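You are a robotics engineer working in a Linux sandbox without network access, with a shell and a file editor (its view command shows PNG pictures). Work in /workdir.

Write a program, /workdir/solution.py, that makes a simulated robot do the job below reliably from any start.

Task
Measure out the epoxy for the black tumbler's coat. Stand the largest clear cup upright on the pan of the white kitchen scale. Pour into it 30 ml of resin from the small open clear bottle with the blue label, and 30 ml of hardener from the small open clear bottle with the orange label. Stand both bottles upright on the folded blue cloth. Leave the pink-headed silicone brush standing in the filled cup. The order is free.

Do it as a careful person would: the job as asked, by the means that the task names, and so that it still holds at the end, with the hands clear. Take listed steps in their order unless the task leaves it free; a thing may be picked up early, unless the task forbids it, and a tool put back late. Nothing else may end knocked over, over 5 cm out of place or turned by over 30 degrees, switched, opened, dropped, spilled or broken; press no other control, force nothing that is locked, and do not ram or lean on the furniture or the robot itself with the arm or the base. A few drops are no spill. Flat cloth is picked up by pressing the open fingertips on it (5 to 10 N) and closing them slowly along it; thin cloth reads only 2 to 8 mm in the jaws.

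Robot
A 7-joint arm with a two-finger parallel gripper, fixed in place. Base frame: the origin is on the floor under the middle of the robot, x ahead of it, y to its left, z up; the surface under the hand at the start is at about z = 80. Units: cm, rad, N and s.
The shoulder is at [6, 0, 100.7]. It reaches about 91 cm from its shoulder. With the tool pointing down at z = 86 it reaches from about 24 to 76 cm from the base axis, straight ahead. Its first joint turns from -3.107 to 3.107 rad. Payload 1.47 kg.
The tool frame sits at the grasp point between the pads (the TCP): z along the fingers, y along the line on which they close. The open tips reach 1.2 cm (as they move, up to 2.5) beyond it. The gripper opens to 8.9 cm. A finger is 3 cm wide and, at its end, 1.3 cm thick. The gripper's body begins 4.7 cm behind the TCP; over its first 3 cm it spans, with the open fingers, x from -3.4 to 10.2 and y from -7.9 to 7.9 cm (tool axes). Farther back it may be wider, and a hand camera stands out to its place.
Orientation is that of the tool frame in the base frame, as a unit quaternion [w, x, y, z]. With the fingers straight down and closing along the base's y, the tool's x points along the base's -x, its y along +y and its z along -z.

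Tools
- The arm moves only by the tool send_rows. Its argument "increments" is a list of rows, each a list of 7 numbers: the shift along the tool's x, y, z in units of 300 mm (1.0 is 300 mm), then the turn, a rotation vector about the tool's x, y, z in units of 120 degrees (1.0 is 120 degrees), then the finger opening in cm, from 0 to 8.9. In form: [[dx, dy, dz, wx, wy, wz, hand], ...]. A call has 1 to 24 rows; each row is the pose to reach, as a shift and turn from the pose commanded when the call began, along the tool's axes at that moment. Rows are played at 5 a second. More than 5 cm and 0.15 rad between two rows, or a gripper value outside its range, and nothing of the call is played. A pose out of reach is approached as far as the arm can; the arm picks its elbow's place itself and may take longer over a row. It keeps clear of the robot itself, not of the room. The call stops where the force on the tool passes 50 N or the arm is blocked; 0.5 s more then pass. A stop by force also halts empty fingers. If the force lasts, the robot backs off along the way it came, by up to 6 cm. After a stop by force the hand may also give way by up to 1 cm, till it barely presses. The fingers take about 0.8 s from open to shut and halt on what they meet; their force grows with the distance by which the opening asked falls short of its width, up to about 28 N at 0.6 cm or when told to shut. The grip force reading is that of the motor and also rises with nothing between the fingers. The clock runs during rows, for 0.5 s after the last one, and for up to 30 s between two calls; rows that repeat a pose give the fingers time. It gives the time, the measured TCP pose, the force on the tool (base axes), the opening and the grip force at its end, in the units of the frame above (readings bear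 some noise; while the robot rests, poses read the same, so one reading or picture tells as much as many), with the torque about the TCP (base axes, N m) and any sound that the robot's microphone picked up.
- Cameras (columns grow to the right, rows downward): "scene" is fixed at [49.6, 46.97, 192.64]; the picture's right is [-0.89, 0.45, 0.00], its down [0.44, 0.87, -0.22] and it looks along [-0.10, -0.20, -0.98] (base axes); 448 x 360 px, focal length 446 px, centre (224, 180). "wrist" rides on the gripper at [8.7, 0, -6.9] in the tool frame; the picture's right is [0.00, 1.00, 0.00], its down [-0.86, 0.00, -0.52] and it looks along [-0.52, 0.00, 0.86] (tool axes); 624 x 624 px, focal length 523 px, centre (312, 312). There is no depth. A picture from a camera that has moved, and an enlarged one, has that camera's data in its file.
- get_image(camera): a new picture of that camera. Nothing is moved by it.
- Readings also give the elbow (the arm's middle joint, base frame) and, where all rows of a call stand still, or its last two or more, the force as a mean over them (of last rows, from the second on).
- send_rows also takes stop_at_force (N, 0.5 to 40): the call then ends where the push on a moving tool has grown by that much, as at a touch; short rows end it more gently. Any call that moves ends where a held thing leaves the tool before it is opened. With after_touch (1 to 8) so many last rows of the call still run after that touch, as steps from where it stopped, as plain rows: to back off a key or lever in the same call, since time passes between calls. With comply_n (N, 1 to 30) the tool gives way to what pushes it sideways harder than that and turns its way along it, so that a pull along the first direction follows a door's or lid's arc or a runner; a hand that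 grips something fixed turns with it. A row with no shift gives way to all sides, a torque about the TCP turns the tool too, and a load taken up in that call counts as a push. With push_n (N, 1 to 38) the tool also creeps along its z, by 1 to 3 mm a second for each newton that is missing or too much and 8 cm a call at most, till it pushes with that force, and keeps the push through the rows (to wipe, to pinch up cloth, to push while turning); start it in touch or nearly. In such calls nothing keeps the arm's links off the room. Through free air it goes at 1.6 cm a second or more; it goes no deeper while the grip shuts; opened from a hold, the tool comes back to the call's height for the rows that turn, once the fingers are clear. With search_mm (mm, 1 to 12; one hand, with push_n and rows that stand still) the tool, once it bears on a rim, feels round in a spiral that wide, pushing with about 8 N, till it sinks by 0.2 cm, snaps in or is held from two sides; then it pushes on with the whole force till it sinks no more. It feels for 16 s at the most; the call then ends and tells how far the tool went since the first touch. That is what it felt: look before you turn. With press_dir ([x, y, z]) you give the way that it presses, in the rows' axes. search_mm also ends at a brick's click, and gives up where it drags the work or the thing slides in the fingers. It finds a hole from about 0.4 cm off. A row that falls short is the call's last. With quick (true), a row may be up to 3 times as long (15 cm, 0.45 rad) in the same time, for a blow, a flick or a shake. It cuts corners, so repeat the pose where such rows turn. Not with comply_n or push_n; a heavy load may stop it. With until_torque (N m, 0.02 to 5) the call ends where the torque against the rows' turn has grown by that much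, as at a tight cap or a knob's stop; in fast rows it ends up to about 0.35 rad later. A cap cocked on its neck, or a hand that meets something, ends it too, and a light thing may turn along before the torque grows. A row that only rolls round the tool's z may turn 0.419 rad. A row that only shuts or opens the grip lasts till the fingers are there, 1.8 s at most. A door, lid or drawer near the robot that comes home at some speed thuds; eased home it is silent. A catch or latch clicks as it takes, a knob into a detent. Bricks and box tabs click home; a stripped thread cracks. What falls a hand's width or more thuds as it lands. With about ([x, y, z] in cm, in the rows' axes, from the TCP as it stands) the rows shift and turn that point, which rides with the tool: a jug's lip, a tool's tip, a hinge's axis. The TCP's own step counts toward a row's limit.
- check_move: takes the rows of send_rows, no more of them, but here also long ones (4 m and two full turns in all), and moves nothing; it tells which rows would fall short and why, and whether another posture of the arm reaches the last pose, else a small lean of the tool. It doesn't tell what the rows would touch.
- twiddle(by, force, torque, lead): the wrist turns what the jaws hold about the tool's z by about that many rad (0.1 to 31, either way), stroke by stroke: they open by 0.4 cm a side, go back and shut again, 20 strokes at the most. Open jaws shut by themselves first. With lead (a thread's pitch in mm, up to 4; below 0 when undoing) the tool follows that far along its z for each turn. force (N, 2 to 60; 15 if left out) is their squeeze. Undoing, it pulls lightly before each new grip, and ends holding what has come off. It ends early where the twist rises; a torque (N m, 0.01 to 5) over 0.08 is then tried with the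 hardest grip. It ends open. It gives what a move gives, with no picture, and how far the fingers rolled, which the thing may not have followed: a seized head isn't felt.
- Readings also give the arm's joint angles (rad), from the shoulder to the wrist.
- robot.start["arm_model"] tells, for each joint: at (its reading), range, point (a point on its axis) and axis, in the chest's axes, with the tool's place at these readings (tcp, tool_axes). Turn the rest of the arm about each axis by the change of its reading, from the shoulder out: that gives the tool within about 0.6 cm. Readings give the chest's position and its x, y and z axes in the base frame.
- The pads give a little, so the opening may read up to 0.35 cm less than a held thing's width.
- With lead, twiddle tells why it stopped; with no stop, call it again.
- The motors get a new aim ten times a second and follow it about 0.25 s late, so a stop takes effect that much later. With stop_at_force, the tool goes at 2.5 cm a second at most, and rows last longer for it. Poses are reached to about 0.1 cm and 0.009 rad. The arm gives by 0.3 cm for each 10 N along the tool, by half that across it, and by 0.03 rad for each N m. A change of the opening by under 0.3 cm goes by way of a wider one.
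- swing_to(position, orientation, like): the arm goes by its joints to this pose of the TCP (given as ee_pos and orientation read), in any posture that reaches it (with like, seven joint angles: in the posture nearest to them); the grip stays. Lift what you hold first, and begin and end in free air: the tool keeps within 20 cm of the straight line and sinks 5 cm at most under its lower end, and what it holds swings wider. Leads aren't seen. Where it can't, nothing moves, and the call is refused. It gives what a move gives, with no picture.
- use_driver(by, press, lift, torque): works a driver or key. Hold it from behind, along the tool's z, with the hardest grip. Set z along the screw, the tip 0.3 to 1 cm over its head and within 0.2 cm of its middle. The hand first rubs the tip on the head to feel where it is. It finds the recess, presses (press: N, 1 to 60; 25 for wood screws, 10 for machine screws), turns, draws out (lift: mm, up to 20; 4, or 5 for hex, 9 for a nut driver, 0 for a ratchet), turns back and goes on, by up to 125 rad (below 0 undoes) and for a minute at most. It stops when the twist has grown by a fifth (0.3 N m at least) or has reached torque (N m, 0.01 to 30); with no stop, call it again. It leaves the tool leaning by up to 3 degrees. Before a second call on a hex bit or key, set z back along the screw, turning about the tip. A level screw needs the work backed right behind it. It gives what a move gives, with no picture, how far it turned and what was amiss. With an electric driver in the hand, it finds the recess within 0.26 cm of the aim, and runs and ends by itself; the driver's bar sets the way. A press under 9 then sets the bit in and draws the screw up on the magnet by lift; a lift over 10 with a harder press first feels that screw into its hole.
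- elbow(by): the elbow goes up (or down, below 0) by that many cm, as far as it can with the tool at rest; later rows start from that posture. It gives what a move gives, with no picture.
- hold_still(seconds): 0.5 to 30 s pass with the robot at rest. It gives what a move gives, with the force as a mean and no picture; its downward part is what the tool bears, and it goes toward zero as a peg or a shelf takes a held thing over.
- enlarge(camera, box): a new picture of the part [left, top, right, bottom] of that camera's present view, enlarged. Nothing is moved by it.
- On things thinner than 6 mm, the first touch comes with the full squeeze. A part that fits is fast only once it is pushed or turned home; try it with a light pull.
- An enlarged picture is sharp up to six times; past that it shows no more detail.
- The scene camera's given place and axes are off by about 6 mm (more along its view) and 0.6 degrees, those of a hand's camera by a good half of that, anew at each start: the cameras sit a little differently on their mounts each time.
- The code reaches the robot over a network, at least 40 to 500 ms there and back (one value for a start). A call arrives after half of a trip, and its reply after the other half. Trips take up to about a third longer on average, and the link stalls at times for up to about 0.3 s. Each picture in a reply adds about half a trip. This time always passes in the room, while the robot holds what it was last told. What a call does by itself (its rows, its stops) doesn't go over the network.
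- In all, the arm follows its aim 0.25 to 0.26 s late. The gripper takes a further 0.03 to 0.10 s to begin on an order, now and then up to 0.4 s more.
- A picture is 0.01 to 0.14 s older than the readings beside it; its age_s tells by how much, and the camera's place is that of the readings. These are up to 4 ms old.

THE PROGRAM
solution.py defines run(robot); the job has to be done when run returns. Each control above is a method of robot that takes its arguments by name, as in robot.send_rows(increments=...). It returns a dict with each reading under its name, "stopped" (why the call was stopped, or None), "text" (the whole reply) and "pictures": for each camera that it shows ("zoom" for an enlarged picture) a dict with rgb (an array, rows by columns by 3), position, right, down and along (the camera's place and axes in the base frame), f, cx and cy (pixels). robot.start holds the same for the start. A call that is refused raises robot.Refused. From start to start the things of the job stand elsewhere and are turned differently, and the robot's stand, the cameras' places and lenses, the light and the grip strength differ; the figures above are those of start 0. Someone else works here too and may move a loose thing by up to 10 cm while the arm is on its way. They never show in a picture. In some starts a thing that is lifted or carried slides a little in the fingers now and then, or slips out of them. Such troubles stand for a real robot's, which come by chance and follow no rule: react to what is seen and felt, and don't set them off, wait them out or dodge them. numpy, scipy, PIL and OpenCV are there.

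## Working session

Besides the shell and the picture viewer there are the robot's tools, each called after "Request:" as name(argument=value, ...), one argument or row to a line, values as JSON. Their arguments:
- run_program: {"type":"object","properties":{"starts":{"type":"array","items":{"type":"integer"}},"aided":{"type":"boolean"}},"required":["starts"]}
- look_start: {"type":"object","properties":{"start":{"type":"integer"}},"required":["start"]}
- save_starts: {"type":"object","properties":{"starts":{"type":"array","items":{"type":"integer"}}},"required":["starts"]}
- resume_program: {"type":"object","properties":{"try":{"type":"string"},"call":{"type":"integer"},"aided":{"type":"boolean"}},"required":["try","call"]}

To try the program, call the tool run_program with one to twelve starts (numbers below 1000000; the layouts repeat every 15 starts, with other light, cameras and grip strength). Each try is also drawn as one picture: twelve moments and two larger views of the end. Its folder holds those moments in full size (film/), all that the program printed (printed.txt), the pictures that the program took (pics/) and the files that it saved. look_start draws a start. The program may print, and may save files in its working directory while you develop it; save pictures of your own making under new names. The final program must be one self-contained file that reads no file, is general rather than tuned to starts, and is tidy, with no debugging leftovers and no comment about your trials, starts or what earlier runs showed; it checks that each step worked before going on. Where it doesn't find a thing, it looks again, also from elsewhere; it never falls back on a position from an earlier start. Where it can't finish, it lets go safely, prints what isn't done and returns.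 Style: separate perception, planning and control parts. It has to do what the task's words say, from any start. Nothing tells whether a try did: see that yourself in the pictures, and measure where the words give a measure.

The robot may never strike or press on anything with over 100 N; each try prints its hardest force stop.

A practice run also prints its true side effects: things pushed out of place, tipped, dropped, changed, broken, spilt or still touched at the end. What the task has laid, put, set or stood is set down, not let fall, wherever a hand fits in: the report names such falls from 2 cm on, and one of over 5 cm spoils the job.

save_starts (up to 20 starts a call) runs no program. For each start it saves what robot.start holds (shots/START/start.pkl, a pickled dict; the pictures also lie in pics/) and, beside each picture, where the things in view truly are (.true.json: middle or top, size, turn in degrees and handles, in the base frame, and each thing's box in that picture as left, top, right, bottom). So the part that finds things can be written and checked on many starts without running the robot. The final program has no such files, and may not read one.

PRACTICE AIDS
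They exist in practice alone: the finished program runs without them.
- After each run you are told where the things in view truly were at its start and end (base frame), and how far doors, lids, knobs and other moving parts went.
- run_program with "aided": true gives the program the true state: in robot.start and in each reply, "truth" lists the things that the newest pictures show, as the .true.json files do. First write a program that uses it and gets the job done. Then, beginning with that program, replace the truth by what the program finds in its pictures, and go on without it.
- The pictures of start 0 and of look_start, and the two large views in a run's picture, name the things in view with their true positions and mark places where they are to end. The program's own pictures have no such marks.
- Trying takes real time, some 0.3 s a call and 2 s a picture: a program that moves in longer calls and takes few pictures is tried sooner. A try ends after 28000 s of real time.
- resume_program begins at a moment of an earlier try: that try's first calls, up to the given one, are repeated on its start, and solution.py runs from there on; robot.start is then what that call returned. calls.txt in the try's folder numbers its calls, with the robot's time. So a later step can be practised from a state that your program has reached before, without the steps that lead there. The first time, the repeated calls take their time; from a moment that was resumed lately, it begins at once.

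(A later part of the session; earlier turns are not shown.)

```bash
cd /workdir; f(){ cut -c1-$4 runs/012_start$1/log.txt | grep -v image | sed 's/ q=\[[^]]*\]//' | grep -m1 -B$2 -A$3 make_safe; echo; }; f 16 12 14 150; f 18 12 14 150; f 20 12 6 150; grep -o "cloth \[[^|]*" runs/012_start22/log.txt | head -5;  for s in 16 17 18 19 20 22 23 24; do echo $s $(grep -c . runs/012_start$s/log.txt) $(grep MOUNT runs/012_start$s/log.txt) $(grep -E "bottle_hold Hold|brush_hold Hold" runs/012_start$s/log.txt | sed 's/.*array(//; s/pitch=//; s/np.float64//' | cut -c1-32 | uniq | tr '\n' ' '); done
```

```text
    TRUE ink bottle cap [96.3  4.2 87.3] -> [100.3   0.2  87.3] -25.0 0
    TRUE ink bottle cap [100.3   0.2  87.3] -> [100.4  12.4  87.3] -44.0 0
    TRUE ink bottle cap [100.4  12.4  87.3] -> [104.8  -3.9  87.3] -44.0 0
  #47 send_ n=5 t=73.1 p=[75.32, -2.9, 92.99] o=0.98 F=[0.4, 0.5, -0.2]  
    TRUE large mixing cup [75.4 -6.7 89. ] -> [75.5 -6.7 85.5] -118.0 2
    TRUE big cup [75.5 -6.8 84.9] -> [75.6 -6.8 81.4] -118.0 None
    TRUE ink bottle cap [104.8  -3.9  87.3] -> [92.7  8.4 87.3] -41.0 0
    TRUE ink bottle cap [92.7  8.4 87.3] -> [96.3  4.2 87.3] -26.0 0
    TRUE ink bottle cap [96.3  4.2 87.3] -> [100.3   0.2  87.3] -25.0 0
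    TRUE ink bottle cap [100.3   0.2  87.3] -> [100.4  12.4  87.3] -44.0 0
    TRUE ink bottle cap [100.4  12.4  87.3] -> [104.8  -3.9  87.3] -44.0 0
  #48 send_ n=14 t=76.5 p=[75.42, -2.99, 89.46] o=0.98 F=[-0.7, -0.5, -0.6]  
> make_safe
    TRUE ink bottle cap [104.8  -3.9  87.3] -> [92.7  8.4 87.3] -41.0 0
    TRUE ink bottle cap [92.7  8.4 87.3] -> [96.3  4.2 87.3] -26.0 0
    TRUE ink bottle cap [96.3  4.2 87.3] -> [100.3   0.2  87.3] -25.0 0
    TRUE ink bottle cap [100.3   0.2  87.3] -> [100.4  12.4  87.3] -44.0 0
    TRUE ink bottle cap [100.4  12.4  87.3] -> [104.8  -3.9  87.3] -44.0 0
  #49 hold_ n=0 t=77.6 p=[75.42, -2.97, 89.46] o=0.98 F=[0.0, 0.3, 0.3]  
    TRUE large mixing cup [75.5 -6.7 85.5] -> [ 75.5  -6.7 100.9] -118.0 1
    TRUE big cup [75.6 -6.8 81.4] -> [75.6 -6.8 96.8] -118.0 None
    TRUE ink bottle cap [104.8  -3.9  87.3] -> [92.7  8.4 87.3] -41.0 0
    TRUE ink bottle cap [92.7  8.4 87.3] -> [96.3  4.2 87.3] -26.0 0
    TRUE ink bottle cap [96.3  4.2 87.3] -> [100.3   0.2  87.3] -25.0 0
    TRUE ink bottle cap [100.3   0.2  87.3] -> [100.4  12.4  87.3] -44.0 0
    TRUE ink bottle cap [100.4  12.4  87.3] -> [104.8  -3.9  87.3] -44.0 0
    TRUE ink bottle cap [104.8  -3.9  87.3] -> [104.3   8.3  87.3] -24.0 0

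  #136 send_ n=5 t=274.6 p=[61.15, 3.29, 88.88] o=3.42 F=[0.7, -0.6, 0.3]  
  #137 send_ n=1 t=275.8 p=[61.31, 3.41, 88.89] o=3.42 F=[-0.1, -0.2, 0.0]  
> drift brush
    saw brush [69.49 11.68 80.  ] s=0.28 err=0.09 (of ('brush',)) 0.2s
< drift [0.   0.01 0.  ]
    TRUE silicone brush [64.1  6.2 80.5] -> [71.1  7.  80.6] -47.0 90
  #139 send_ n=4 t=278.7 p=[61.46, 3.43, 83.98] o=3.42 F=[0.2, -0.3, -0.2]  
  #140 send_ n=1 t=279.9 p=[61.31, 3.44, 84.06] o=3.42 F=[-0.3, -0.1, 0.7]  
  #141 send_ n=11 t=282.8 p=[61.38, 3.43, 82.89] o=3.42 F=[-0.7, 0.2, 0.4] stopped in row 9: the force o
  #142 send_ n=1 t=283.9 p=[61.29, 3.33, 83.0] o=3.42 F=[-0.4, 0.5, -0.2]  
> take brush
  #143 send_ n=2 t=285.7 p=[61.31, 3.33, 83.01] o=0.0 F=[0.0, -0.3, 0.4]  
> make_safe
  #144 hold_ n=0 t=287.4 p=[61.31, 3.33, 83.01] o=0.0 F=[-0.2, -0.3, -0.2]  
  #145 send_ n=2 t=289.2 p=[61.31, 3.33, 83.01] o=3.42 F=[-0.1, 0.6, 0.0]  
  #146 send_ n=3 t=290.8 p=[61.34, 3.34, 89.17] o=3.42 F=[-0.2, -0.2, -0.3]  
  #147 send_ n=5 t=292.8 p=[60.96, 3.37, 104.83] o=3.42 F=[0.4, -0.7, 0.0]  
> brush_is_in_cup
    TRUE mixing cup [42.  66.1 83.3] -> [36.7 72.8 83.3] -63.0 0
  #148 swing n=0 t=295.3 p=[42.12, 35.35, 105.93] o=3.42 F=[-0.1, 0.4, -0.5]  
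    TRUE mixing cup [36.7 72.8 83.3] -> [42.  66.1 83.3] -48.0 0
    TRUE mixing cup [42.  66.1 83.3] -> [36.7 72.8 83.3] -63.0 0
  #149 elbow n=0 t=297.0 p=[42.15, 35.34, 105.93] o=3.42 F=[0.9, 0.2, -1.6]  
    TRUE mixing cup [36.7 72.8 83.3] -> [42.  66.1 83.3] -48.0 0
    TRUE mixing cup [42.  66.1 83.3] -> [36.7 72.8 83.3] -63.0 0
  #150 send_ n=2 t=299.1 p=[42.15, 35.34, 105.96] o=8.88 F=[0.1, 0.1, 0.5]  
    TRUE mixing cup [36.7 72.8 83.3] -> [42.  66.1 83.3] -48.0 0

    TRUE ink bottle cap [92.8  0.7 87.3] -> [96.9  8.8 87.3] -44.0 0
  #141 send_ n=5 t=224.4 p=[58.0, -7.17, 89.12] o=3.44 F=[0.5, 0.2, -0.3]  
    TRUE silicone brush [60.6 -4.4 80.6] -> [66.1 -3.6 80.6] -46.0 90
    TRUE ink bottle cap [96.9  8.8 87.3] -> [89.2  4.9 87.3] -41.0 0
    TRUE ink bottle cap [89.2  4.9 87.3] -> [92.8  0.7 87.3] -26.0 0
    TRUE ink bottle cap [92.8  0.7 87.3] -> [96.9  8.8 87.3] -44.0 0
  #142 send_ n=1 t=225.3 p=[57.94, -7.32, 88.75] o=3.44 F=[-0.1, 0.1, 0.4]  
> drift brush
    TRUE ink bottle cap [96.9  8.8 87.3] -> [89.2  4.9 87.3] -41.0 0
    TRUE ink bottle cap [89.2  4.9 87.3] -> [92.8  0.7 87.3] -26.0 0
    TRUE ink bottle cap [92.8  0.7 87.3] -> [96.9  8.8 87.3] -44.0 0
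    saw brush [71.42  1.6  80.  ] s=0.29 err=0.31 (of ('brush',)) 0.1s
> make_safe
    TRUE ink bottle cap [96.9  8.8 87.3] -> [89.2  4.9 87.3] -41.0 0
    TRUE ink bottle cap [89.2  4.9 87.3] -> [92.8  0.7 87.3] -26.0 0
    TRUE ink bottle cap [92.8  0.7 87.3] -> [96.9  8.8 87.3] -44.0 0
  #144 hold_ n=0 t=226.9 p=[57.94, -7.31, 88.76] o=3.44 F=[0.3, 0.1, 0.1]  
    TRUE ink bottle cap [96.9  8.8 87.3] -> [89.2  4.9 87.3] -41.0 0
    TRUE ink bottle cap [89.2  4.9 87.3] -> [92.8  0.7 87.3] -26.0 0

cloth [15.5  58.74 82.  ] s=0.89 err=0.70  2.2s
cloth [16.29 58.13 82.  ] s=0.90 err=0.58  1.6s
cloth [15.99 58.48 82.  ] s=0.90 err=0.31  2.1s
cloth [16.04 58.56 82.  ] s=0.90 err=0.21  1.8s
cloth [16.   58.49 82.  ] s=0.91 err=0.29  2.6s
16 781 MOUNT 5 (array([ 0.24, -0.23, 0.94]), array([ 0.01, -0.1 , 0.09])) [ 4.26, 0. , -2.52]), (0.52359 [ 4.03, -0. , -2.41]), (0.52359 [ 4.17, 0. , -2.54]), (0.52359 [8.5 , 0. , 8.28]), 1.012290966 [ 8.45, -0.07, 8.5 ]), 0.994122 [ 8.47, -0.01, 8.45]), 0.998235
17 457 MOUNT 5 (array([ 0.08, -0.13, 0.28]), array([ 0.2 , -0.44, 0.14])) [ 4.24, 0. , -2.38]), (0.52359 [ 4.28, -0. , -2.4 ]), (0.52359 [8.56, 0. , 8.33]), 1.012290966 [ 8.53, -0. , 8.62]), 0.990190 [8.57, 0.01, 8.41]), 1.006988731
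18 500 MOUNT 5 (array([-0.27, -0.02, -0.7 ]), array([ 0.19, -0.08, 0.59])) [ 4.08, 0. , -2.3 ]), (0.52359 [ 4.2, -0. , -2.4]), (0.52359877 [ 4.05, -0. , -2.25]), (0.52359 [8.49, 0. , 8.26]), 1.012290966 [ 8.45, -0.17, 8.58]), 0.987378 [ 8.51, -0.17, 8.33]), 1.008042
19 480 MOUNT 5 (array([ 0.01, 0.1 , -0.23]), array([0.27, 0.07, 0.02])) [ 4.02, 0. , -2.25]), (0.52359 [ 4.08, -0. , -2.2 ]), (0.52359 [8.53, 0. , 8.32]), 1.012290966 [ 8.51, -0.07, 8.84]), 0.974326 [ 8.57, -0.17, 8.57]), 0.996149
20 666 MOUNT 5 (array([ 0.27, -0.24, -0.01]), array([ 0.18, -0.25, -0.27])) [ 4.23, -0. , -2.46]), (0.52359 [ 4.25, -0. , -2.33]), (0.52359 [ 4.07, 0. , -2.49]), (0.52359 [8.52, 0. , 8.31]), 1.012290966 [8.45, 0.01, 8.59]), 0.989070288 [8.56, 0.04, 8.36]), 1.010639567
22 1618 MOUNT 5 (array([ 0.32, 0.18, -0.17]), array([ 0.06, 0.27, -0.25])) [ 4.14, 0. , -2.24]), (0.52359 [ 4.16, 0. , -2.22]), (0.52359 [8.35, 0. , 8.39]), 1.012290966 [ 8.17, -0.12, 9.14]), 0.950905 [8.35, 0.01, 8.66]), 0.993270791
23 538 MOUNT 5 (array([-0.1 , -0.06, 0.36]), array([-0.21, 0.13, 0.21])) [ 4.29, -0. , -2.36]), (0.52359 [ 4.18, -0. , -2.35]), (0.52359 [8.56, 0. , 8.34]), 1.012290966 [8.52, 0.01, 8.62]), 0.989619918 [8.58, 0.14, 8.14]), 1.027445312
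24 446 MOUNT 5 (array([-0.18, 0.35, -0.07]), array([-0.07, 0.05, 0.2 ])) [ 4.13, 0. , -2.44]), (0.52359 [ 4.34, 0. , -2.36]), (0.52359 [8.48, 0. , 8.35]), 1.012290966 [ 8.41, -0.05, 8.63]), 0.988191 [ 8.5 , -0. , 8.28]), 1.017957
```

```bash
cd /workdir; wc -l dev/src/*.py; cat dev/build.py; cat dev/src/0_head.py; cat dev/src/1_perception.py
```

```text
   65 dev/src/0_head.py
  265 dev/src/1_perception.py
  181 dev/src/2_reading.py
  229 dev/src/3_planning.py
  105 dev/src/4_control.py
  412 dev/src/5_job.py
 1257 total
import sys,glob
s=''.join(open(f).read() for f in sorted(glob.glob('/workdir/dev/src/[0-9]_*.py')))
for extra in sys.argv[1:]: s+='\n\n'+open(f'/workdir/dev/{extra}.py').read()
open('/workdir/solution.py','w').write(s)
compile(s,'solution.py','exec'); print(len(s.splitlines()),'lines')
"""Measure 30 ml each of resin and hardener into the large cup on the kitchen scale.

The file has four parts: perception (pictures to places and readings), planning (places to
poses and paths), control (poses to robot calls) and the job, which ties them together.
Lengths are in cm and angles in rad; places are in the base frame unless a name says otherwise.
"""
from collections import namedtuple
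from functools import lru_cache, partial
from itertools import product

import cv2
import numpy as np
from scipy.optimize import least_squares
from scipy.spatial.transform import Rotation

LABELS = {'resin': 'blue', 'hardener': 'orange'}
THINGS = ('scale', 'cloth', 'cup', 'resin', 'hardener', 'brush')

# Sizes of the things. Heights are counted from the surface that a thing stands on.
TABLE_Z = 80.0
PAN_Z = TABLE_Z + 1.8
BUTTON_Z = PAN_Z + 0.1
CLOTH_Z = TABLE_Z + 2.0
CupShape = namedtuple('CupShape', 'height rim floor')
LARGE_CUP = CupShape(9.0, 4.13, 3.25)
SMALL_CUP = CupShape(6.6, 3.02, 2.35)
CUP_FLOOR = 0.4
BOTTLE_HEIGHT, BOTTLE_RADIUS, SHOULDER_HEIGHT, LIP_RADIUS = 13.8, 2.6, 11.2, 1.17
RING_HEIGHT, RING_INNER, RING_OUTER = 12.2, 1.12, 1.45
BRUSH_LENGTH, BRUSH_AXIS, HEAD_LENGTH, HEAD_WIDTH = 15.5, 0.5, 3.6, 1.9
CLOTH_SIDE = 16.4
SCALE_SIZE, SCALE_OFFSET = (17.0, 22.0), 1.8
DISPLAY_SIZE, BUTTON_RADIUS, BUTTON_OFFSET, PAN_OFFSET = (6.0, 2.4), 0.9, 5.5, 10.5

UP = np.array([0.0, 0.0, 1.0])
deg = np.radians

Pose = namedtuple('Pose', 'p R')


def level(angle):
    """The horizontal unit vector with this heading."""
    return np.array([np.cos(angle), np.sin(angle), 0.0])


def heading_of(vector):
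    return float(np.arctan2(vector[1], vector[0]))


def at_height(place, z):
    return np.array([place[0], place[1], z], float)


def apart(a, b):
    """The horizontal distance between two places."""
    return float(np.hypot(a[0] - b[0], a[1] - b[1]))


def turn(vector):
    return Rotation.from_rotvec(vector).as_matrix()


def turn_between(a, b):
    """The rotation vector, in the axes of a, that takes the orientation a to b."""
    return Rotation.from_matrix(a.T @ b).as_rotvec()


# ======================================================================================
# Perception
# ======================================================================================

Sighting = namedtuple('Sighting', 'place heading score')


def remounted(eye, axes, mount):
    """A camera's place and axes after a shift and a turn on its mount, both in its own axes."""
    return eye + mount[:3] @ axes, turn(mount[3:]).T @ axes


class View:
    """A picture with its camera. Its layers are log ratios, which hardly depend on the light."""

    def __init__(self, picture, mount=np.zeros(6)):
        axes = np.array([picture[k] for k in ('right', 'down', 'along')], float)
        self.eye, self.axes = remounted(np.array(picture['position'], float), axes, mount)
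        self.focal = float(picture['f'])
        self.centre = np.array([picture['cx'], picture['cy']], float) - 0.5
        log = np.log(np.asarray(picture['rgb'], np.float32) + 8)
        light = log.mean(2)
        red, green, blue = np.moveaxis(log - np.median(log[light >= np.percentile(light, 60)], 0), 2, 0)
        self.grey = (red + green + blue) / 3
        self.colours = {'blue': blue - red,
                        'orange': 1.6 * np.minimum(red - green, green - blue + 0.1),
                        'pink': np.minimum(red - green, 2.5 * (blue - green)),
                        'green': green - (red + blue) / 2}
        self.lit = cv2.erode((self.grey > -0.75).astype(np.float32), np.ones((7, 7)))

    def project(self, points):
        local = (np.asarray(points, float) - self.eye) @ self.axes.T
        return self.centre + self.focal * local[..., :2] / np.maximum(local[..., 2:], 1e-3)

    def on_plane(self, pixel, z):
        ray = np.append((np.asarray(pixel, float) - self.centre) / self.focal, 1) @ self.axes
        return self.eye + ray * (z - self.eye[2]) / min(ray[2], -1e-3)

    def sample(self, layer, points, outside=np.nan):
        """The layer's values where a two-dimensional array of points is seen."""
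        pixels = np.clip(self.project(points), -9, 9999).astype(np.float32)
        return cv2.remap(layer, pixels[..., 0], pixels[..., 1], cv2.INTER_LINEAR, borderValue=float(outside))

    def aim(self, z):
        """The point of the plane z that the picture's middle shows."""
        return self.on_plane(self.centre, z)


def flat_grid(centre, half, resolution, heading=np.pi / 2):
    """Points of a level patch as seen from above, with the heading pointing to its top."""
    xs, ys = (np.arange(-round(h * resolution), round(h * resolution) + 1) / resolution
              for h in np.broadcast_to(half, 2))
    return centre + xs[None, :, None] * level(heading - np.pi / 2) - ys[:, None, None] * level(heading)


def polar_grid(centre, radii, count=48):
    angles = np.arange(count) * 2 * np.pi / count
    return centre + np.stack([np.cos(angles), np.sin(angles), 0 * angles], 1)[:, None] * radii[None, :, None]


def ring_kernel(inner, outer, resolution, reach):
    x, y = flat_grid(np.zeros(3), reach, resolution)[..., :2].transpose(2, 0, 1)
    radius = np.hypot(x, y)
    kernel = np.clip(np.minimum(radius - inner if inner else 9, outer - radius) * resolution + 0.5, 0, 1)
    return (kernel / kernel.sum()).astype(np.float32), np.arctan2(y, x)


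def peaks(score, least, spacing, count=6):
    """The (row, column) of the highest local maxima."""
    size = 2 * int(spacing) + 1
    rows, columns = np.nonzero((score >= cv2.dilate(score, np.ones((size, size)))) & (score > least))
    order = np.argsort(-score[rows, columns])[:count]
    return list(zip(rows[order], columns[order]))


def fit_circle(points, guess):
    """Centre, radius and the distances of the points from the circle; strays have little say."""
    def misses(x):
        return np.hypot(*(points[:, :2] - x[:2]).T) - x[2]
    fit = least_squares(misses, [guess[0], guess[1], np.median(misses([guess[0], guess[1], 0]))],
                        loss='cauchy', f_scale=0.04)
    return at_height(fit.x, guess[2]), fit.x[2], np.abs(fit.fun)


def blobs(mask, grid, resolution):
    """The points of each connected patch of a mask, with its area."""
    count, labels, stats, _ = cv2.connectedComponentsWithStats(mask.astype(np.uint8))
    return [(grid[labels == k], stats[k, cv2.CC_STAT_AREA] / resolution ** 2)
            for k in range(1, count) if stats[k, cv2.CC_STAT_AREA] > 2 * resolution ** 2]


def bounding_box(points):
    """Middle, length, width and heading of the length of the smallest rectangle round level points."""
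    middle, (a, b), angle = cv2.minAreaRect(points[:, :2].astype(np.float32))
    return at_height(middle, points[0, 2]), max(a, b), min(a, b), deg(angle) + (np.pi / 2 if b > a else 0)


def find_bottles(view, colour, floor, around, half):
    """Upright bottles, found by the neck ring that has their label's colour."""
    resolution, layer = 8, view.colours[colour]
    grid = flat_grid(at_height(around, floor + RING_HEIGHT), half, resolution)
    patch = np.clip(view.sample(layer, grid, 0), 0, 0.9)
    band, inside, outside = (cv2.filter2D(patch, -1, ring_kernel(a, b, resolution, 2.2)[0])
                             for a, b in ((RING_INNER, RING_OUTER), (0, 0.9), (1.7, 2.1)))
    found = []
    for peak in peaks(band - (inside + outside) / 2, 0.1, resolution):
        centre, radii = grid[peak], np.arange(0.75, 1.9, 0.025)
        for _ in range(2):
            rays = polar_grid(centre, radii)
            profile = np.nan_to_num(view.sample(layer, rays))
            rise = profile - np.maximum(profile[:, :4].mean(1), profile[:, -4:].mean(1))[:, None]
            seen = (rise.max(1) > 0.15) & (profile.max(1) > 0.35)
            if seen.mean() < 0.45:
                break
            weight = np.maximum(rise - 0.4 * rise.max(1, keepdims=True), 0)[seen][..., None]
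            centre, radius, misses = fit_circle((rays[seen] * weight).sum(1) / weight.sum(1), centre)
        else:
            share = np.sum(misses < 0.08) / len(seen)
            if share > 0.42 and abs(radius - (RING_INNER + RING_OUTER) / 2) < 0.13:
                found.append(Sighting(at_height(centre, floor), 0.0, share))
    return found


def circle_score(view, grid, radius, resolution):
    """For each grid point, the share of a circle round it along which the picture has an edge."""
    patch = cv2.GaussianBlur(view.sample(view.grey, grid, 0), (0, 0), 0.8)
    valid = cv2.erode(view.sample(view.lit, grid, 0), np.ones((5, 5)))
    gx, gy = (cv2.Sobel(patch, -1, *order) / 8 for order in ((1, 0), (0, 1)))
    weight = valid / (gx * gx + gy * gy + 0.005 ** 2)
    kernel, angle = ring_kernel(radius - 0.17, radius + 0.17, resolution, radius + 0.4)
    return (cv2.filter2D((gx * gx - gy * gy) * weight, -1, kernel * np.cos(2 * angle).astype(np.float32))
            - cv2.filter2D(2 * gx * gy * weight, -1, kernel * np.sin(2 * angle).astype(np.float32)))


def circle_edges(view, centre, radius, reach):
    """Points across a circle, ray by ray, and how sharply the picture bends at each."""
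    rays = polar_grid(centre, radius + np.arange(-reach - 0.12, reach + 0.13, 0.02), 288)
    profile, lit = (cv2.blur(view.sample(layer, rays, 0), (3, 8))[::8] for layer in (view.grey, view.lit))
    bend = np.abs(profile[:, 6:-6] - (profile[:, :-12] + profile[:, 12:]) / 2)
    bend *= np.minimum(lit[:, :-12], lit[:, 12:]) > 0.99
    return rays[::8, 6:-6], bend


def circle_share(view, centre, radius):
    """The share of a circle along which its edge stands out from what is near it."""
    _, edge = circle_edges(view, centre, radius, 0.9)
    middle = edge.shape[1] // 2
    on = edge[:, middle - 5:middle + 6].max(1)
    off = np.percentile(np.delete(edge, np.s_[middle - 14:middle + 15], 1), 80, axis=1)
    return float(np.mean(on > np.maximum(2.2 * off, 0.006)))


def find_cups(view, shape, floor, around, half, empty=True):
    """Upright clear cups of one size, found by the circles of the rim and, if empty, the floor."""
    resolution = 8
    grid = flat_grid(at_height(around, floor + shape.height), half, resolution)
    rim = circle_score(view, grid, shape.rim, resolution)
    base = circle_score(view, grid - UP * (shape.height - CUP_FLOOR), shape.floor, resolution)
    score = 0.7 * rim + 0.3 * cv2.dilate(base, np.ones((3, 3)))
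    found = []
    for peak in peaks(np.where(rim > 0.15, score, 0).astype(np.float32), 0.17, 2 * resolution):
        rays, edge = circle_edges(view, grid[peak], shape.rim, 0.25)
        points = rays[np.arange(len(rays)), edge.argmax(1)][edge.max(1) > 0.006]
        if len(points) < len(rays) / 2:
            continue
        centre, radius, _ = fit_circle(points, grid[peak])
        top = circle_share(view, centre, radius)
        bottom = circle_share(view, at_height(centre, floor + CUP_FLOOR), shape.floor) if empty else top - 0.25
        if abs(radius - shape.rim) < 0.22 and top > 0.5 and bottom > 0.35:
            found.append(Sighting(at_height(centre, floor), 0.0, (2 * top + bottom) / 3))
    return found


def find_cloths(view, around, half):
    """The folded blue cloth; the score is the share of it that is in sight."""
    resolution = 4
    grid = flat_grid(at_height(around, CLOTH_Z), half, resolution)
    mask = (view.sample(view.colours['blue'], grid, 0) > 0.6).astype(np.uint8)
    found = []
    for points, area in blobs(cv2.morphologyEx(mask, cv2.MORPH_OPEN, np.ones((5, 5))), grid, resolution):
        middle, length, width, heading = bounding_box(points)
        if area > 80 and length < CLOTH_SIDE + 4:
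            found.append(Sighting(middle, heading, min(1.0, length * width / CLOTH_SIDE ** 2)))
    return found


def find_brushes(view, floor, around, half):
    """The lying brush: the place of its tip, and the heading from the handle to the tip."""
    resolution = 10
    grid = flat_grid(at_height(around, floor + BRUSH_AXIS + 0.2), half, resolution)
    found = []
    for points, area in blobs(view.sample(view.colours['pink'], grid, 0) > 0.3, grid, resolution):
        middle, length, width, axis = bounding_box(points)
        if abs(length - HEAD_LENGTH) > 0.8 or not 0.9 < width < HEAD_WIDTH + 0.6 or area < 0.7 * length * width:
            continue
        trials = []
        for heading in np.add.outer([axis, axis + np.pi], deg(np.arange(-9, 9.1, 0.5))).ravel():
            strip = flat_grid(at_height(middle, floor + BRUSH_AXIS) - 7.5 * level(heading), (1, 5), 10, heading)
            across = np.nan_to_num(view.sample(view.grey, strip))
            ridge = across[:, 8:13].mean(1) - (across[:, 3:6].min(1) + across[:, 15:18].min(1)) / 2
            trials.append((float(np.clip(ridge, -0.3, 0.3).mean()), heading))
        score, heading = max(trials)
        if score > 0.06:
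            found.append(Sighting(at_height(middle + level(heading) * HEAD_LENGTH / 2, floor), heading, score))
    return found


def display_greenness(view, button, heading):
    """How much greener the display would be than its frame, if the scale had this heading."""
    display = at_height(button, PAN_Z) - BUTTON_OFFSET * level(heading - np.pi / 2)
    half = np.array(DISPLAY_SIZE) / 2
    inner, outer = (view.sample(view.colours['green'], flat_grid(display, size, 8, heading), 0).mean()
                    for size in (half, half + 0.5))
    return (inner - outer) / (1 - np.prod(half) / np.prod(half + 0.5))


def find_scales(view, around, half):
    """The scale: the middle of its pan, and the heading from the display to the pan."""
    resolution = 6
    grid = flat_grid(at_height(around, BUTTON_Z), half, resolution)
    patch = np.clip(view.sample(view.grey, grid, -1), -1, 0.3)
    disc, halo = (cv2.filter2D(patch, -1, ring_kernel(a, b, resolution, 1.7)[0]) for a, b in ((0, 0.85), (1.1, 1.5)))
    found = []
    for peak in peaks(halo - disc, 0.3, resolution, 10):
        rays = polar_grid(grid[peak], np.arange(0.6, 1.3, 0.02))
        slope = np.diff(cv2.blur(np.nan_to_num(view.sample(view.grey, rays)), (5, 1)), axis=1)
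        button, radius, misses = fit_circle(rays[np.arange(len(rays)), slope.argmax(1)], grid[peak])
        if abs(radius - BUTTON_RADIUS) > 0.15 or np.mean(misses < 0.1) < 0.7:
            continue
        greenness = partial(display_greenness, view, button)
        heading = max(deg(np.arange(0, 360, 5)), key=greenness)
        heading = max(heading + deg(np.arange(-4, 4.1, 0.5)), key=greenness)
        pan = button - BUTTON_OFFSET * level(heading - np.pi / 2) + PAN_OFFSET * level(heading)
        body = flat_grid(pan - 7.5 * level(heading), (7, 1), 4, heading)
        white = np.mean((view.sample(view.lit, body, 0) > 0.5) & (np.abs(view.sample(view.colours['blue'], body)) < 0.25)
                        & (np.abs(view.sample(view.colours['green'], body)) < 0.06))
        if 0.025 < greenness(heading) < 0.12 and white > 0.5:
            found.append(Sighting(at_height(pan, PAN_Z), heading, greenness(heading) * white))
    return found


def button_of(scale):
    return at_height(display_of(scale) + BUTTON_OFFSET * level(scale.heading - np.pi / 2), BUTTON_Z)


def display_of(scale):
    return scale.place - PAN_OFFSET * level(scale.heading)


def fit_mount(looks):
    """The camera's error on its mount, from (view, scale) pairs that should all show the scale in one place."""
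    def misses(x):
        rows = [x[:3] / 0.25, x[3:6] / deg(0.35)]
        for view, scale in looks:
            eye, axes = remounted(view.eye, view.axes, x[:6])
            marks = np.array([button_of(scale), display_of(scale)])
            rays = (marks - view.eye) @ view.axes.T @ axes
            button, display = eye + rays * (marks[:, 2:] - eye[2]) / rays[:, 2:]
            rows += [(button[:2] - x[6:8]) / 0.025, [np.cross(level(x[8]), button - display)[2] / 0.04]]
        return np.concatenate(rows)
    scale = looks[0][1]
    fit = least_squares(misses, [0, 0, 0, 0, 0, 0, *button_of(scale)[:2], scale.heading - np.pi / 2])
    return fit.x[:6] if np.abs(fit.fun[6:]).max() < 5 else None
```

```bash
cd /workdir; cat dev/src/2_reading.py; cat dev/src/3_planning.py
```

```text
# The display's type face: 22 rows of 16 dots, in a cell of 1.2 by 1.65 cm.
GLYPHS = {
    '0': '000007e01ff03ff83c7c3c3c783c783e783e781e781e781e781e783e783e783c3c3c3c7c3ff81ff00fe00000',
    '1': '000003e00fe01fe03fe039e021e001e001e001e001e001e001e001e001e001e001e001e03ffe3ffe3ffe0000',
    '2': '000007e01ff83ffc3e3c7c3e381e003e003c007c00f801f003e007c00f801f003e003c007ffe7ffe7ffe0000',
    '3': '000007e01ff83ffc7c7c783c383c003c003c01f803f003f003fc003c001e001e781e7c3e7ffc3ffc1ff00180',
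    '4': '000000f800f801f803f803f807f80f780e781e783c7838787878707cffffffff7fff00780078007800380000',
    '5': '00003ffc3ffc3ffc3c003c003c003c003ff03ffc3ffc7c3e001e001e001e001e781e7c3e3ffc1ff80ff00000',
    '6': '000003e00ff81ffc3e3c3c1c3c00780078407bf87ffc7f7c7c3e781e781e781e3c1e3c3e1ffc1ffc07f00080',
    '7': '00007ffe7ffe7ffe003e003c0038007800f000f001e001e003c003c007c0078007800f800f800f000f000000',
    '8': '000007f01ffc3ffc3c3e3c1e3c1e3c1e3e3c1ffc0ff81ffc3e3e3c1e781f781f7c1f7c1e3e7e1ffc0ff80000',
    '9': '00000fe01ff03ff87c7c783c783e781e781e783e7c3e3ffe3ffe0fde001e001c183c7c7c3ff81ff00fe00000',
    'g': '0f8e1ffe3ffe3c3e7c1e781e781e781e781e781e781e7c1e3e3e3ffe1fde031e001e181e3c3e3ffc1ff803e0',
}
DOT, GLYPH_PITCH, TEXT_RESOLUTION, TEXT_HALF = 0.075, 1.22, 20, np.array([2.8, 1.1])


def without_shading(patch):
    return patch - cv2.GaussianBlur(patch, (0, 0), 0.25 * TEXT_RESOLUTION)


@lru_cache(maxsize=None)
def text_template(grams):
    """The display's text for this weight, dark on light, with its shading removed."""
    digits = str(grams)
    size = 0.927 if len(digits) > 2 else 1.0
    left = -(len(digits) + 0.62) * GLYPH_PITCH / 2
    cells = [(digit, left + k * GLYPH_PITCH, -0.24) for k, digit in enumerate(digits)]
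    cells.append(('g', left + (len(digits) + 0.5) * GLYPH_PITCH, 0.18))
    x, y = flat_grid(np.zeros(3), TEXT_HALF, TEXT_RESOLUTION)[..., :2].astype(np.float32).transpose(2, 0, 1)
    ink = np.zeros_like(x)
    for glyph, across, down in cells:
        dots = np.unpackbits(np.frombuffer(bytes.fromhex(GLYPHS[glyph]), np.uint8)).reshape(22, 16)
        ink += cv2.remap(dots.astype(np.float32), (x / size - across) / DOT + 7.5,
                         (-y / size - down) / DOT + 10.5, cv2.INTER_LINEAR)
    return without_shading(-cv2.GaussianBlur(ink, (0, 0), 0.9))


def read_display(view, scale):
    """The grams that the scale shows, or None where the text is not clear enough."""
    grid = flat_grid(display_of(scale), TEXT_HALF + 0.8, TEXT_RESOLUTION, scale.heading)
    patch = without_shading(cv2.GaussianBlur(view.sample(view.grey, grid, 0), (0, 0), 0.6))
    limit = np.percentile(np.abs(patch), 96)
    patch = np.clip(patch, -limit, limit)
    matches = [cv2.minMaxLoc(cv2.matchTemplate(patch, text_template(grams), cv2.TM_CCOEFF_NORMED))[1::2]
               for grams in range(200)]
    best, *rivals = sorted(range(200), key=lambda grams: -matches[grams][0])[:12]
    likeness, (column, row) = matches[best]
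    template = text_template(best)
    text = patch[row:row + template.shape[0], column:column + template.shape[1]]
    gain = np.sum(text * template) / np.sum(template ** 2)
    leads = []
    for rival in rivals:
        difference = template - text_template(rival)
        leads.append(np.sum((text / gain - template + difference / 2) * difference) / np.sum(difference ** 2) * 2)
    return best if likeness > 0.75 and min(leads) > 0.35 else None


def held_ring(view, colour, hand):
    """A held bottle: its neck ring's centre in the tool frame and the hand's pitch that has it upright."""
    to_tool = view.axes @ hand.R
    eye = (view.eye - hand.p) @ hand.R
    count, labels, stats, _ = cv2.connectedComponentsWithStats((view.colours[colour] > 0.5).astype(np.uint8))
    best = None
    for k in np.nonzero(stats[1:, cv2.CC_STAT_AREA] > 2500)[0] + 1:
        hull = cv2.convexHull(np.argwhere(labels == k)[:, ::-1].astype(np.int32))[:, 0]
        hull = hull[np.all((hull > 1) & (hull < np.array(labels.shape[::-1]) - 2), 1)]
        if len(hull) < 20:
            continue
        rays = np.column_stack([(hull - view.centre) / view.focal, np.ones(len(hull))]) @ to_tool

        def axis_of(x):
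            return np.array([np.cos(x[3]), 0, -np.sin(x[3])])

        def misses(x):
            hits = eye + rays * ((x[:3] - eye) @ axis_of(x) / (rays @ axis_of(x)))[:, None]
            off_grip = x[3] - np.arctan2(-x[2], x[0])
            return np.append(np.linalg.norm(hits - x[:3], axis=1) - RING_OUTER, 0.1 * off_grip)
        middle = rays.mean(0)
        guess = eye + middle * RING_OUTER / np.median(np.linalg.norm(rays - middle, axis=1))
        fit = least_squares(misses, [*guess, np.arctan2(-guess[2], guess[0])], loss='cauchy', f_scale=0.02)
        support = np.sum(np.abs(fit.fun) < 0.025)
        if support > max(18, 0.7 * len(hull)) and 0 < fit.x[0] < 7 and abs(fit.x[1]) < 0.9 and -0.2 < fit.x[3] < 1.3:
            if best is None or support > best[0]:
                best = support, fit.x[:3], fit.x[3]
    return best and best[1:]


def held_head(view, hand):
    """The rear end of a held brush's head in the tool frame, judged by its width, or None."""
    count, labels, stats, _ = cv2.connectedComponentsWithStats((view.colours['pink'] > 0.3).astype(np.uint8))
    if count < 2 or stats[1:, cv2.CC_STAT_AREA].max() < 1500:
        return None
    mask = labels == 1 + stats[1:, cv2.CC_STAT_AREA].argmax()
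    rear = np.nonzero(mask.sum(1) > 15)[0].max()
    width = mask[max(0, rear - 70):rear].sum(1).max()
    pixel = np.array([np.nonzero(mask[rear])[0].mean(), rear])
    ray = np.append((pixel - view.centre) / view.focal, 1) @ view.axes
    head = (view.eye + ray * view.focal * HEAD_WIDTH / width - hand.p) @ hand.R
    return head if abs(head[1]) < 2 and np.linalg.norm(head) < 14 else None


def shows_pink(view, place, radius):
    """Whether a piece of the brush's head is seen within a level circle."""
    spots = flat_grid(place, radius, 10)
    inside = np.linalg.norm(spots - place, axis=2) < radius
    return np.sum(inside & (view.sample(view.colours['pink'], spots, 0) > 0.15)) > 60


class World:
    """Where the things were last seen."""

    def __init__(self):
        self.things = {}
        self.small_cups = []
        self.mount = np.zeros(6)

    def lies_on(self, name, place, margin=0.0):
        """Whether a place is on the scale or the cloth, at least the margin inside its outline."""
        if name not in self.things:
            return False
        middle, heading, _ = self.things[name]
        size = (CLOTH_SIDE, CLOTH_SIDE)
        if name == 'scale':
            middle, size = middle - SCALE_OFFSET * level(heading), SCALE_SIZE
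        offset = [(place - middle) @ level(heading - np.pi / 2), (place - middle) @ level(heading)]
        return bool(np.all(np.abs(offset) < np.array(size) / 2 - margin))

    def floor_at(self, place):
        return PAN_Z if self.lies_on('scale', place) else CLOTH_Z if self.lies_on('cloth', place) else TABLE_Z

    def sightings(self, view, name):
        around = view.aim(TABLE_Z + 6)
        half = min(35.0, 0.9 * np.linalg.norm(around - view.eye))
        if name == 'scale':
            return find_scales(view, around, half)
        if name == 'cloth':
            return find_cloths(view, around, half + 5)
        found = []
        for floor in (TABLE_Z, PAN_Z, CLOTH_Z):
            if name == 'cup':
                candidates = find_cups(view, LARGE_CUP, floor, around, half, empty=floor != PAN_Z)
            elif name == 'brush':
                candidates = find_brushes(view, floor, around, half)
            else:
                candidates = find_bottles(view, LABELS[name], floor, around, half)
            found += [one for one in candidates if self.floor_at(one.place) == floor]
        return found

    def update(self, view, names):
        """Look for these things in a view; gives the names of those that it shows."""
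        seen = set()
        for name in names:
            best = max(self.sightings(view, name), key=lambda one: one.score, default=None)
            if best is None:
                continue
            cut_off = name == 'cloth' and best.score < 0.88
            if not cut_off:
                seen.add(name)
            if not cut_off or name not in self.things or apart(best.place, self.things[name].place) > 6:
                self.things[name] = best
        return seen

    def note_small_cups(self, view):
        for cup in find_cups(view, SMALL_CUP, TABLE_Z, view.aim(TABLE_Z + 6), 30):
            others = [self.things[name].place for name in ('cup', *LABELS) if name in self.things]
            if cup.score > 0.6 and all(apart(cup.place, other) > 5 for other in others):
                self.small_cups = [old for old in self.small_cups if apart(old, cup.place) > 4] + [cup.place]

    def obstacles(self, but):
        """Upright cylinders (place, radius, top) round the tall things other than the named one."""
        found = [(place, SMALL_CUP.rim, TABLE_Z + SMALL_CUP.height) for place in self.small_cups]
        for name, (place, _, _) in self.things.items():
            if name == 'cup' != but:
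                found.append((place, LARGE_CUP.rim, place[2] + LARGE_CUP.height))
            elif name in LABELS and name != but:
                found.append((place, BOTTLE_RADIUS, place[2] + SHOULDER_HEIGHT))
                found.append((place, RING_OUTER, place[2] + BOTTLE_HEIGHT))
        return found


# ======================================================================================
# Planning
# ======================================================================================

SHOULDER = np.array([6.0, 0.0, 0.0])
CRUISE_Z = TABLE_Z + 25.0
CAMERA_DOWN = deg(59)
BOTTLE_PITCH, BOTTLE_GRIP = deg(30), 7.5
BRUSH_PITCH, BRUSH_GRIP, BRUSH_LEAN = deg(58), 11.6, deg(30)
PAD_CORNER = np.array([-1.5, 0.0, 2.45])

# A way to take or leave a thing: the hand's pose there, the vector from it to where the hand
# waits, the opening of the fingers round the thing, and how awkward it is for the arm.
Approach = namedtuple('Approach', 'pose back opening cost')
# How a thing sits in the hand: a point of it in the tool frame, and the pitch that has it as it stood.
Hold = namedtuple('Hold', 'point pitch')


def bearing(place):
    return heading_of(place - SHOULDER)


def hand_turn(heading, pitch):
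    """The fingers point along the heading and this far below the horizon, with the camera above."""
    z = level(heading) * np.cos(pitch) - UP * np.sin(pitch)
    x = level(heading) * np.sin(pitch) + UP * np.cos(pitch)
    return np.column_stack([x, np.cross(z, x), z])


def hand_heading(pose):
    return heading_of(np.cross(UP, pose.R[:, 1]))


def hand_pitch(pose):
    return float(np.arctan2(-pose.R[2, 2], pose.R[2, 0]))


def swerve_of(pose):
    """How far the hand's heading is turned from the arm's."""
    return (hand_heading(pose) - bearing(pose.p) + np.pi) % (2 * np.pi) - np.pi


def shifted(pose, vector):
    return Pose(pose.p + vector, pose.R)


def aloft(pose):
    return Pose(at_height(pose.p, max(pose.p[2], CRUISE_Z)), pose.R)


def line(start, end, step=3.5, swivel=0.12):
    """Poses along the straight line, no farther from each other than the step and the swivel."""
    vector = turn_between(start.R, end.R)
    count = int(np.ceil(max(np.linalg.norm(end.p - start.p) / step, np.linalg.norm(vector) / swivel, 1)))
    return [Pose(start.p + (end.p - start.p) * share, start.R @ turn(vector * share))
            for share in np.arange(1, count + 1) / count]


def view_pose(target, z, swerve=0.0, pitch=CAMERA_DOWN):
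    """A pose within easy reach from which the camera looks down on the target."""
    heading = bearing(target) + swerve
    place = target - 6.0 * level(heading)
    reach = np.clip(apart(place, SHOULDER), 41, 70)
    return Pose(at_height(SHOULDER + reach * level(bearing(place)), z), hand_turn(heading, pitch))


def search_poses():
    """Views of the workplace: first one sweep over it, then its sides, its near and its far part."""
    rounds = [((85, 57, 29, 1), 52, 54), ((-27, 110), 52, 54), ((95, 71, 43, 15, -13), 42, 59),
              ((-10, 15, 40, 65, 90), 64, 48)]
    return [[Pose(at_height(SHOULDER + reach * level(deg(angle)), TABLE_Z + 38), hand_turn(deg(angle), deg(pitch)))
             for angle in angles] for angles, reach, pitch in rounds]


def calibration_poses(scale):
    """Views of the scale's button from differently turned hands, near and far, in several parts of the picture."""
    poses = []
    for swerve, height, ahead, aside in ((-70, 24, 5, 0), (-35, 42, 12, 12), (0, 24, 6, 3), (35, 42, 12, -12),
                                         (70, 24, 0, 0)):
        heading = bearing(scale.place) + deg(swerve)
        target = button_of(scale) - ahead * level(heading) + aside * level(heading + np.pi / 2)
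        poses.append(view_pose(target, TABLE_Z + height, deg(swerve)))
    return poses


def box_points(xs, ys, zs):
    return np.array(list(product(*(np.linspace(a, b, int(np.ceil((b - a) / 2.2)) + 1) for a, b in (xs, ys, zs)))))


@lru_cache(maxsize=None)
def hand_points(opening):
    """Points in the tool frame that fill the fingers, the gripper's body and the wrist."""
    gap = opening / 2
    fingers = [box_points((-1.5, 1.5), ys, (-4.7, 2.4)) for ys in ((gap, gap + 1.4), (-gap - 1.4, -gap))]
    return np.vstack(fingers + [box_points((-3.4, 10.2), (-7.9, 7.9), (-7.7, -4.7)),
                                box_points((-7, 5), (-6, 6), (-19, -11)),
                                box_points((-9, -3), (-10, 10), (-28, -23))])


def room(points, obstacles):
    """The least distance from the points to the obstacles; below zero where they overlap."""
    least = np.inf
    for place, radius, top in obstacles:
        side, above = np.hypot(*(points[:, :2] - place[:2]).T) - radius, points[:, 2] - top
        least = min(least, np.where((side > 0) & (above > 0), np.hypot(side, above), np.maximum(side, above)).min())
    return least


def ranked(approaches, obstacles):
    """The approaches with the best first: room round the hand counts most, then ease."""
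    def cost(approach):
        points = hand_points(approach.opening) @ approach.pose.R.T + approach.pose.p
        gap = room(np.vstack([points + approach.back * share for share in (0, 0.33, 0.67, 1)]), obstacles)
        return approach.cost + max(0.0, 3.0 - gap) ** 2
    return sorted(approaches, key=cost)


def cup_grasps(cup):
    """Pinches of the cup's wall at the rim, with the pads leaning as the wall does."""
    for swerve, pitch, side in product(range(-80, 81, 20), (65, 50, 80), (1, -1)):
        heading = bearing(cup.place) + deg(swerve)
        place = cup.place + side * 3.9 * level(heading - np.pi / 2) - 0.5 * level(heading) + 8.6 * UP
        pose = Pose(place, turn(level(heading) * side * deg(5)) @ hand_turn(heading, deg(pitch)))
        yield Approach(pose, 7 * UP, 4.0, abs(swerve) / 50 + abs(pitch - 65) / 20)


def cup_landings(grasp, foot, pan):
    """Ways to stand the held cup, whose foot is given in the tool frame, on the pan."""
    for swerve in range(-80, 81, 20):
        R = turn(UP * (bearing(pan) + deg(swerve) - hand_heading(grasp))) @ grasp.R
        yield Approach(Pose(pan - R @ foot, R), 7 * UP, 4.0, abs(deg(swerve) - swerve_of(grasp)) + abs(swerve) / 100)


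def side_cost(swerve, side):
    """A nearly level hand is best turned well aside, where the wrist is not stretched, and stays on its side."""
    return abs(abs(swerve) - 50) / 30 + (2.5 if swerve * side < 0 else 0)


def bottle_grasps(bottle, scale):
    """Grasps round the bottle's body, if possible from the side away from the scale."""
    side = np.sign(bearing(scale.place) - bearing(bottle.place))
    for swerve in (*range(-90, -29, 10), *range(30, 91, 10)):
        R = hand_turn(bearing(bottle.place) + deg(swerve), BOTTLE_PITCH)
        yield Approach(Pose(bottle.place + BOTTLE_GRIP * UP, R), -9 * R[:, 2], 7.6, side_cost(swerve, side))


def bottle_point(hold, height, forward=0.0):
    """The point of a held bottle at this height over its foot and this far before its axis, in the tool frame."""
    return hold.point + np.array([forward, 0, height - RING_HEIGHT]) @ hand_turn(0, hold.pitch)


def bottle_landings(hold, cloth, side, taken):
    """Ways to stand the held bottle on the cloth; the first bottle leaves the nearer places free."""
    for k, swerve in product(range(8), (*range(-80, -29, 10), *range(30, 81, 10))):
        offset = level(cloth.heading + k * np.pi / 4) * (4.9 if k % 2 else 3.8)
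        spot = cloth.place + offset
        if all(apart(spot, other) > 2 * BOTTLE_RADIUS + 1.5 for other in taken):
            R = hand_turn(bearing(spot) + deg(swerve), hold.pitch)
            far = offset @ level(bearing(spot) + deg(70)) * (-1 if taken else 1)
            yield Approach(Pose(spot - R @ bottle_point(hold, 0), R), -9 * R[:, 2], 7.6,
                           side_cost(swerve, side) - far / 4)


def pour_headings(scale, side):
    """Headings for pouring, best first. Near the scale's own, the hand's camera sees the display through the cup."""
    def cost(heading):
        swerve = np.degrees(heading - bearing(scale.place))
        return (abs(np.degrees(abs(heading - scale.heading)) - 25) / 10 + max(0, 27 - abs(swerve)) / 4
                + (3 if swerve * side < 0 else 0))
    return sorted(bearing(scale.place) + deg([*range(-60, -19, 4), *range(20, 61, 4)]), key=cost)


def pour_pose(hold, cup, heading, tilt, nudge=(0.0, 0.0)):
    """The bottle is tilted forward by so many degrees; its lip comes in over the cup as it tilts."""
    before = np.interp(tilt, (0, 30, 50, 65, 75), (9.0, 6.0, 3.5, 2.0, 1.5)) - nudge[0]
    above = np.interp(tilt, (0, 30, 50, 65, 78, 90), (16.0, 11.5, 7.5, 5.0, 3.4, 2.6)) + nudge[1]
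    lip = cup - before * level(heading) + (LARGE_CUP.height + above) * UP
    R = hand_turn(heading, hold.pitch + deg(tilt))
    return Pose(lip - R @ bottle_point(hold, BOTTLE_HEIGHT, LIP_RADIUS), R)


def brush_grasp(brush):
    """A pinch of the handle with the pads' lowest corner at the surface that the brush lies on."""
    R = hand_turn(brush.heading, BRUSH_PITCH)
    return Approach(Pose(brush.place - BRUSH_GRIP * level(brush.heading) - R @ PAD_CORNER, R), 6 * UP, 3.4, 0.0)


def brush_route(hold, cup, heading):
    """The held brush's tip goes in over the rim and down to the cup's floor, while the brush rises to its lean."""
    poses = []
    for height, lean in ((LARGE_CUP.height + 2.5, BRUSH_LEAN + deg(22)), (5.5, BRUSH_LEAN + deg(8)),
                         (CUP_FLOOR + 1.8, BRUSH_LEAN), (CUP_FLOOR + 0.3, BRUSH_LEAN)):
        R = hand_turn(heading, hold.pitch + np.pi / 2 - lean)
        poses.append(Pose(cup + 1.9 * level(heading) + height * UP - R @ hold.point, R))
    return poses


class Dose:
    """Chooses the tilt of each short pour, and learns from the scale at which tilt the flow begins."""

    GRAMS_PER_DEGREE, DEGREES_PER_GRAM = 1.7, 0.15

    def __init__(self, grams):
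        self.target, self.tare, self.poured = grams, None, 0
        self.onset, self.flowing = 84.5, False

    @property
    def done(self):
        return self.poured >= self.target - 1

    def excess(self, grams):
        """How far past the onset a pour must go to give these grams."""
        return self.DEGREES_PER_GRAM * (self.poured + grams / 2) + grams / self.GRAMS_PER_DEGREE

    def next_tilt(self):
        missing = self.target - self.poured
        grams = missing - 0.2 if missing <= 4.5 else min(12 if self.flowing else 7, 0.7 * missing)
        return self.onset + self.excess(grams)

    def learn(self, tilt, shown):
        grams = shown - self.tare - self.poured
        if grams > 0:
            self.onset += (0.7 if self.flowing else 1) * (tilt - self.excess(grams) - self.onset)
        else:
            self.onset = tilt - self.excess(0)
        self.flowing = self.flowing or grams > 2
        self.poured += grams
```

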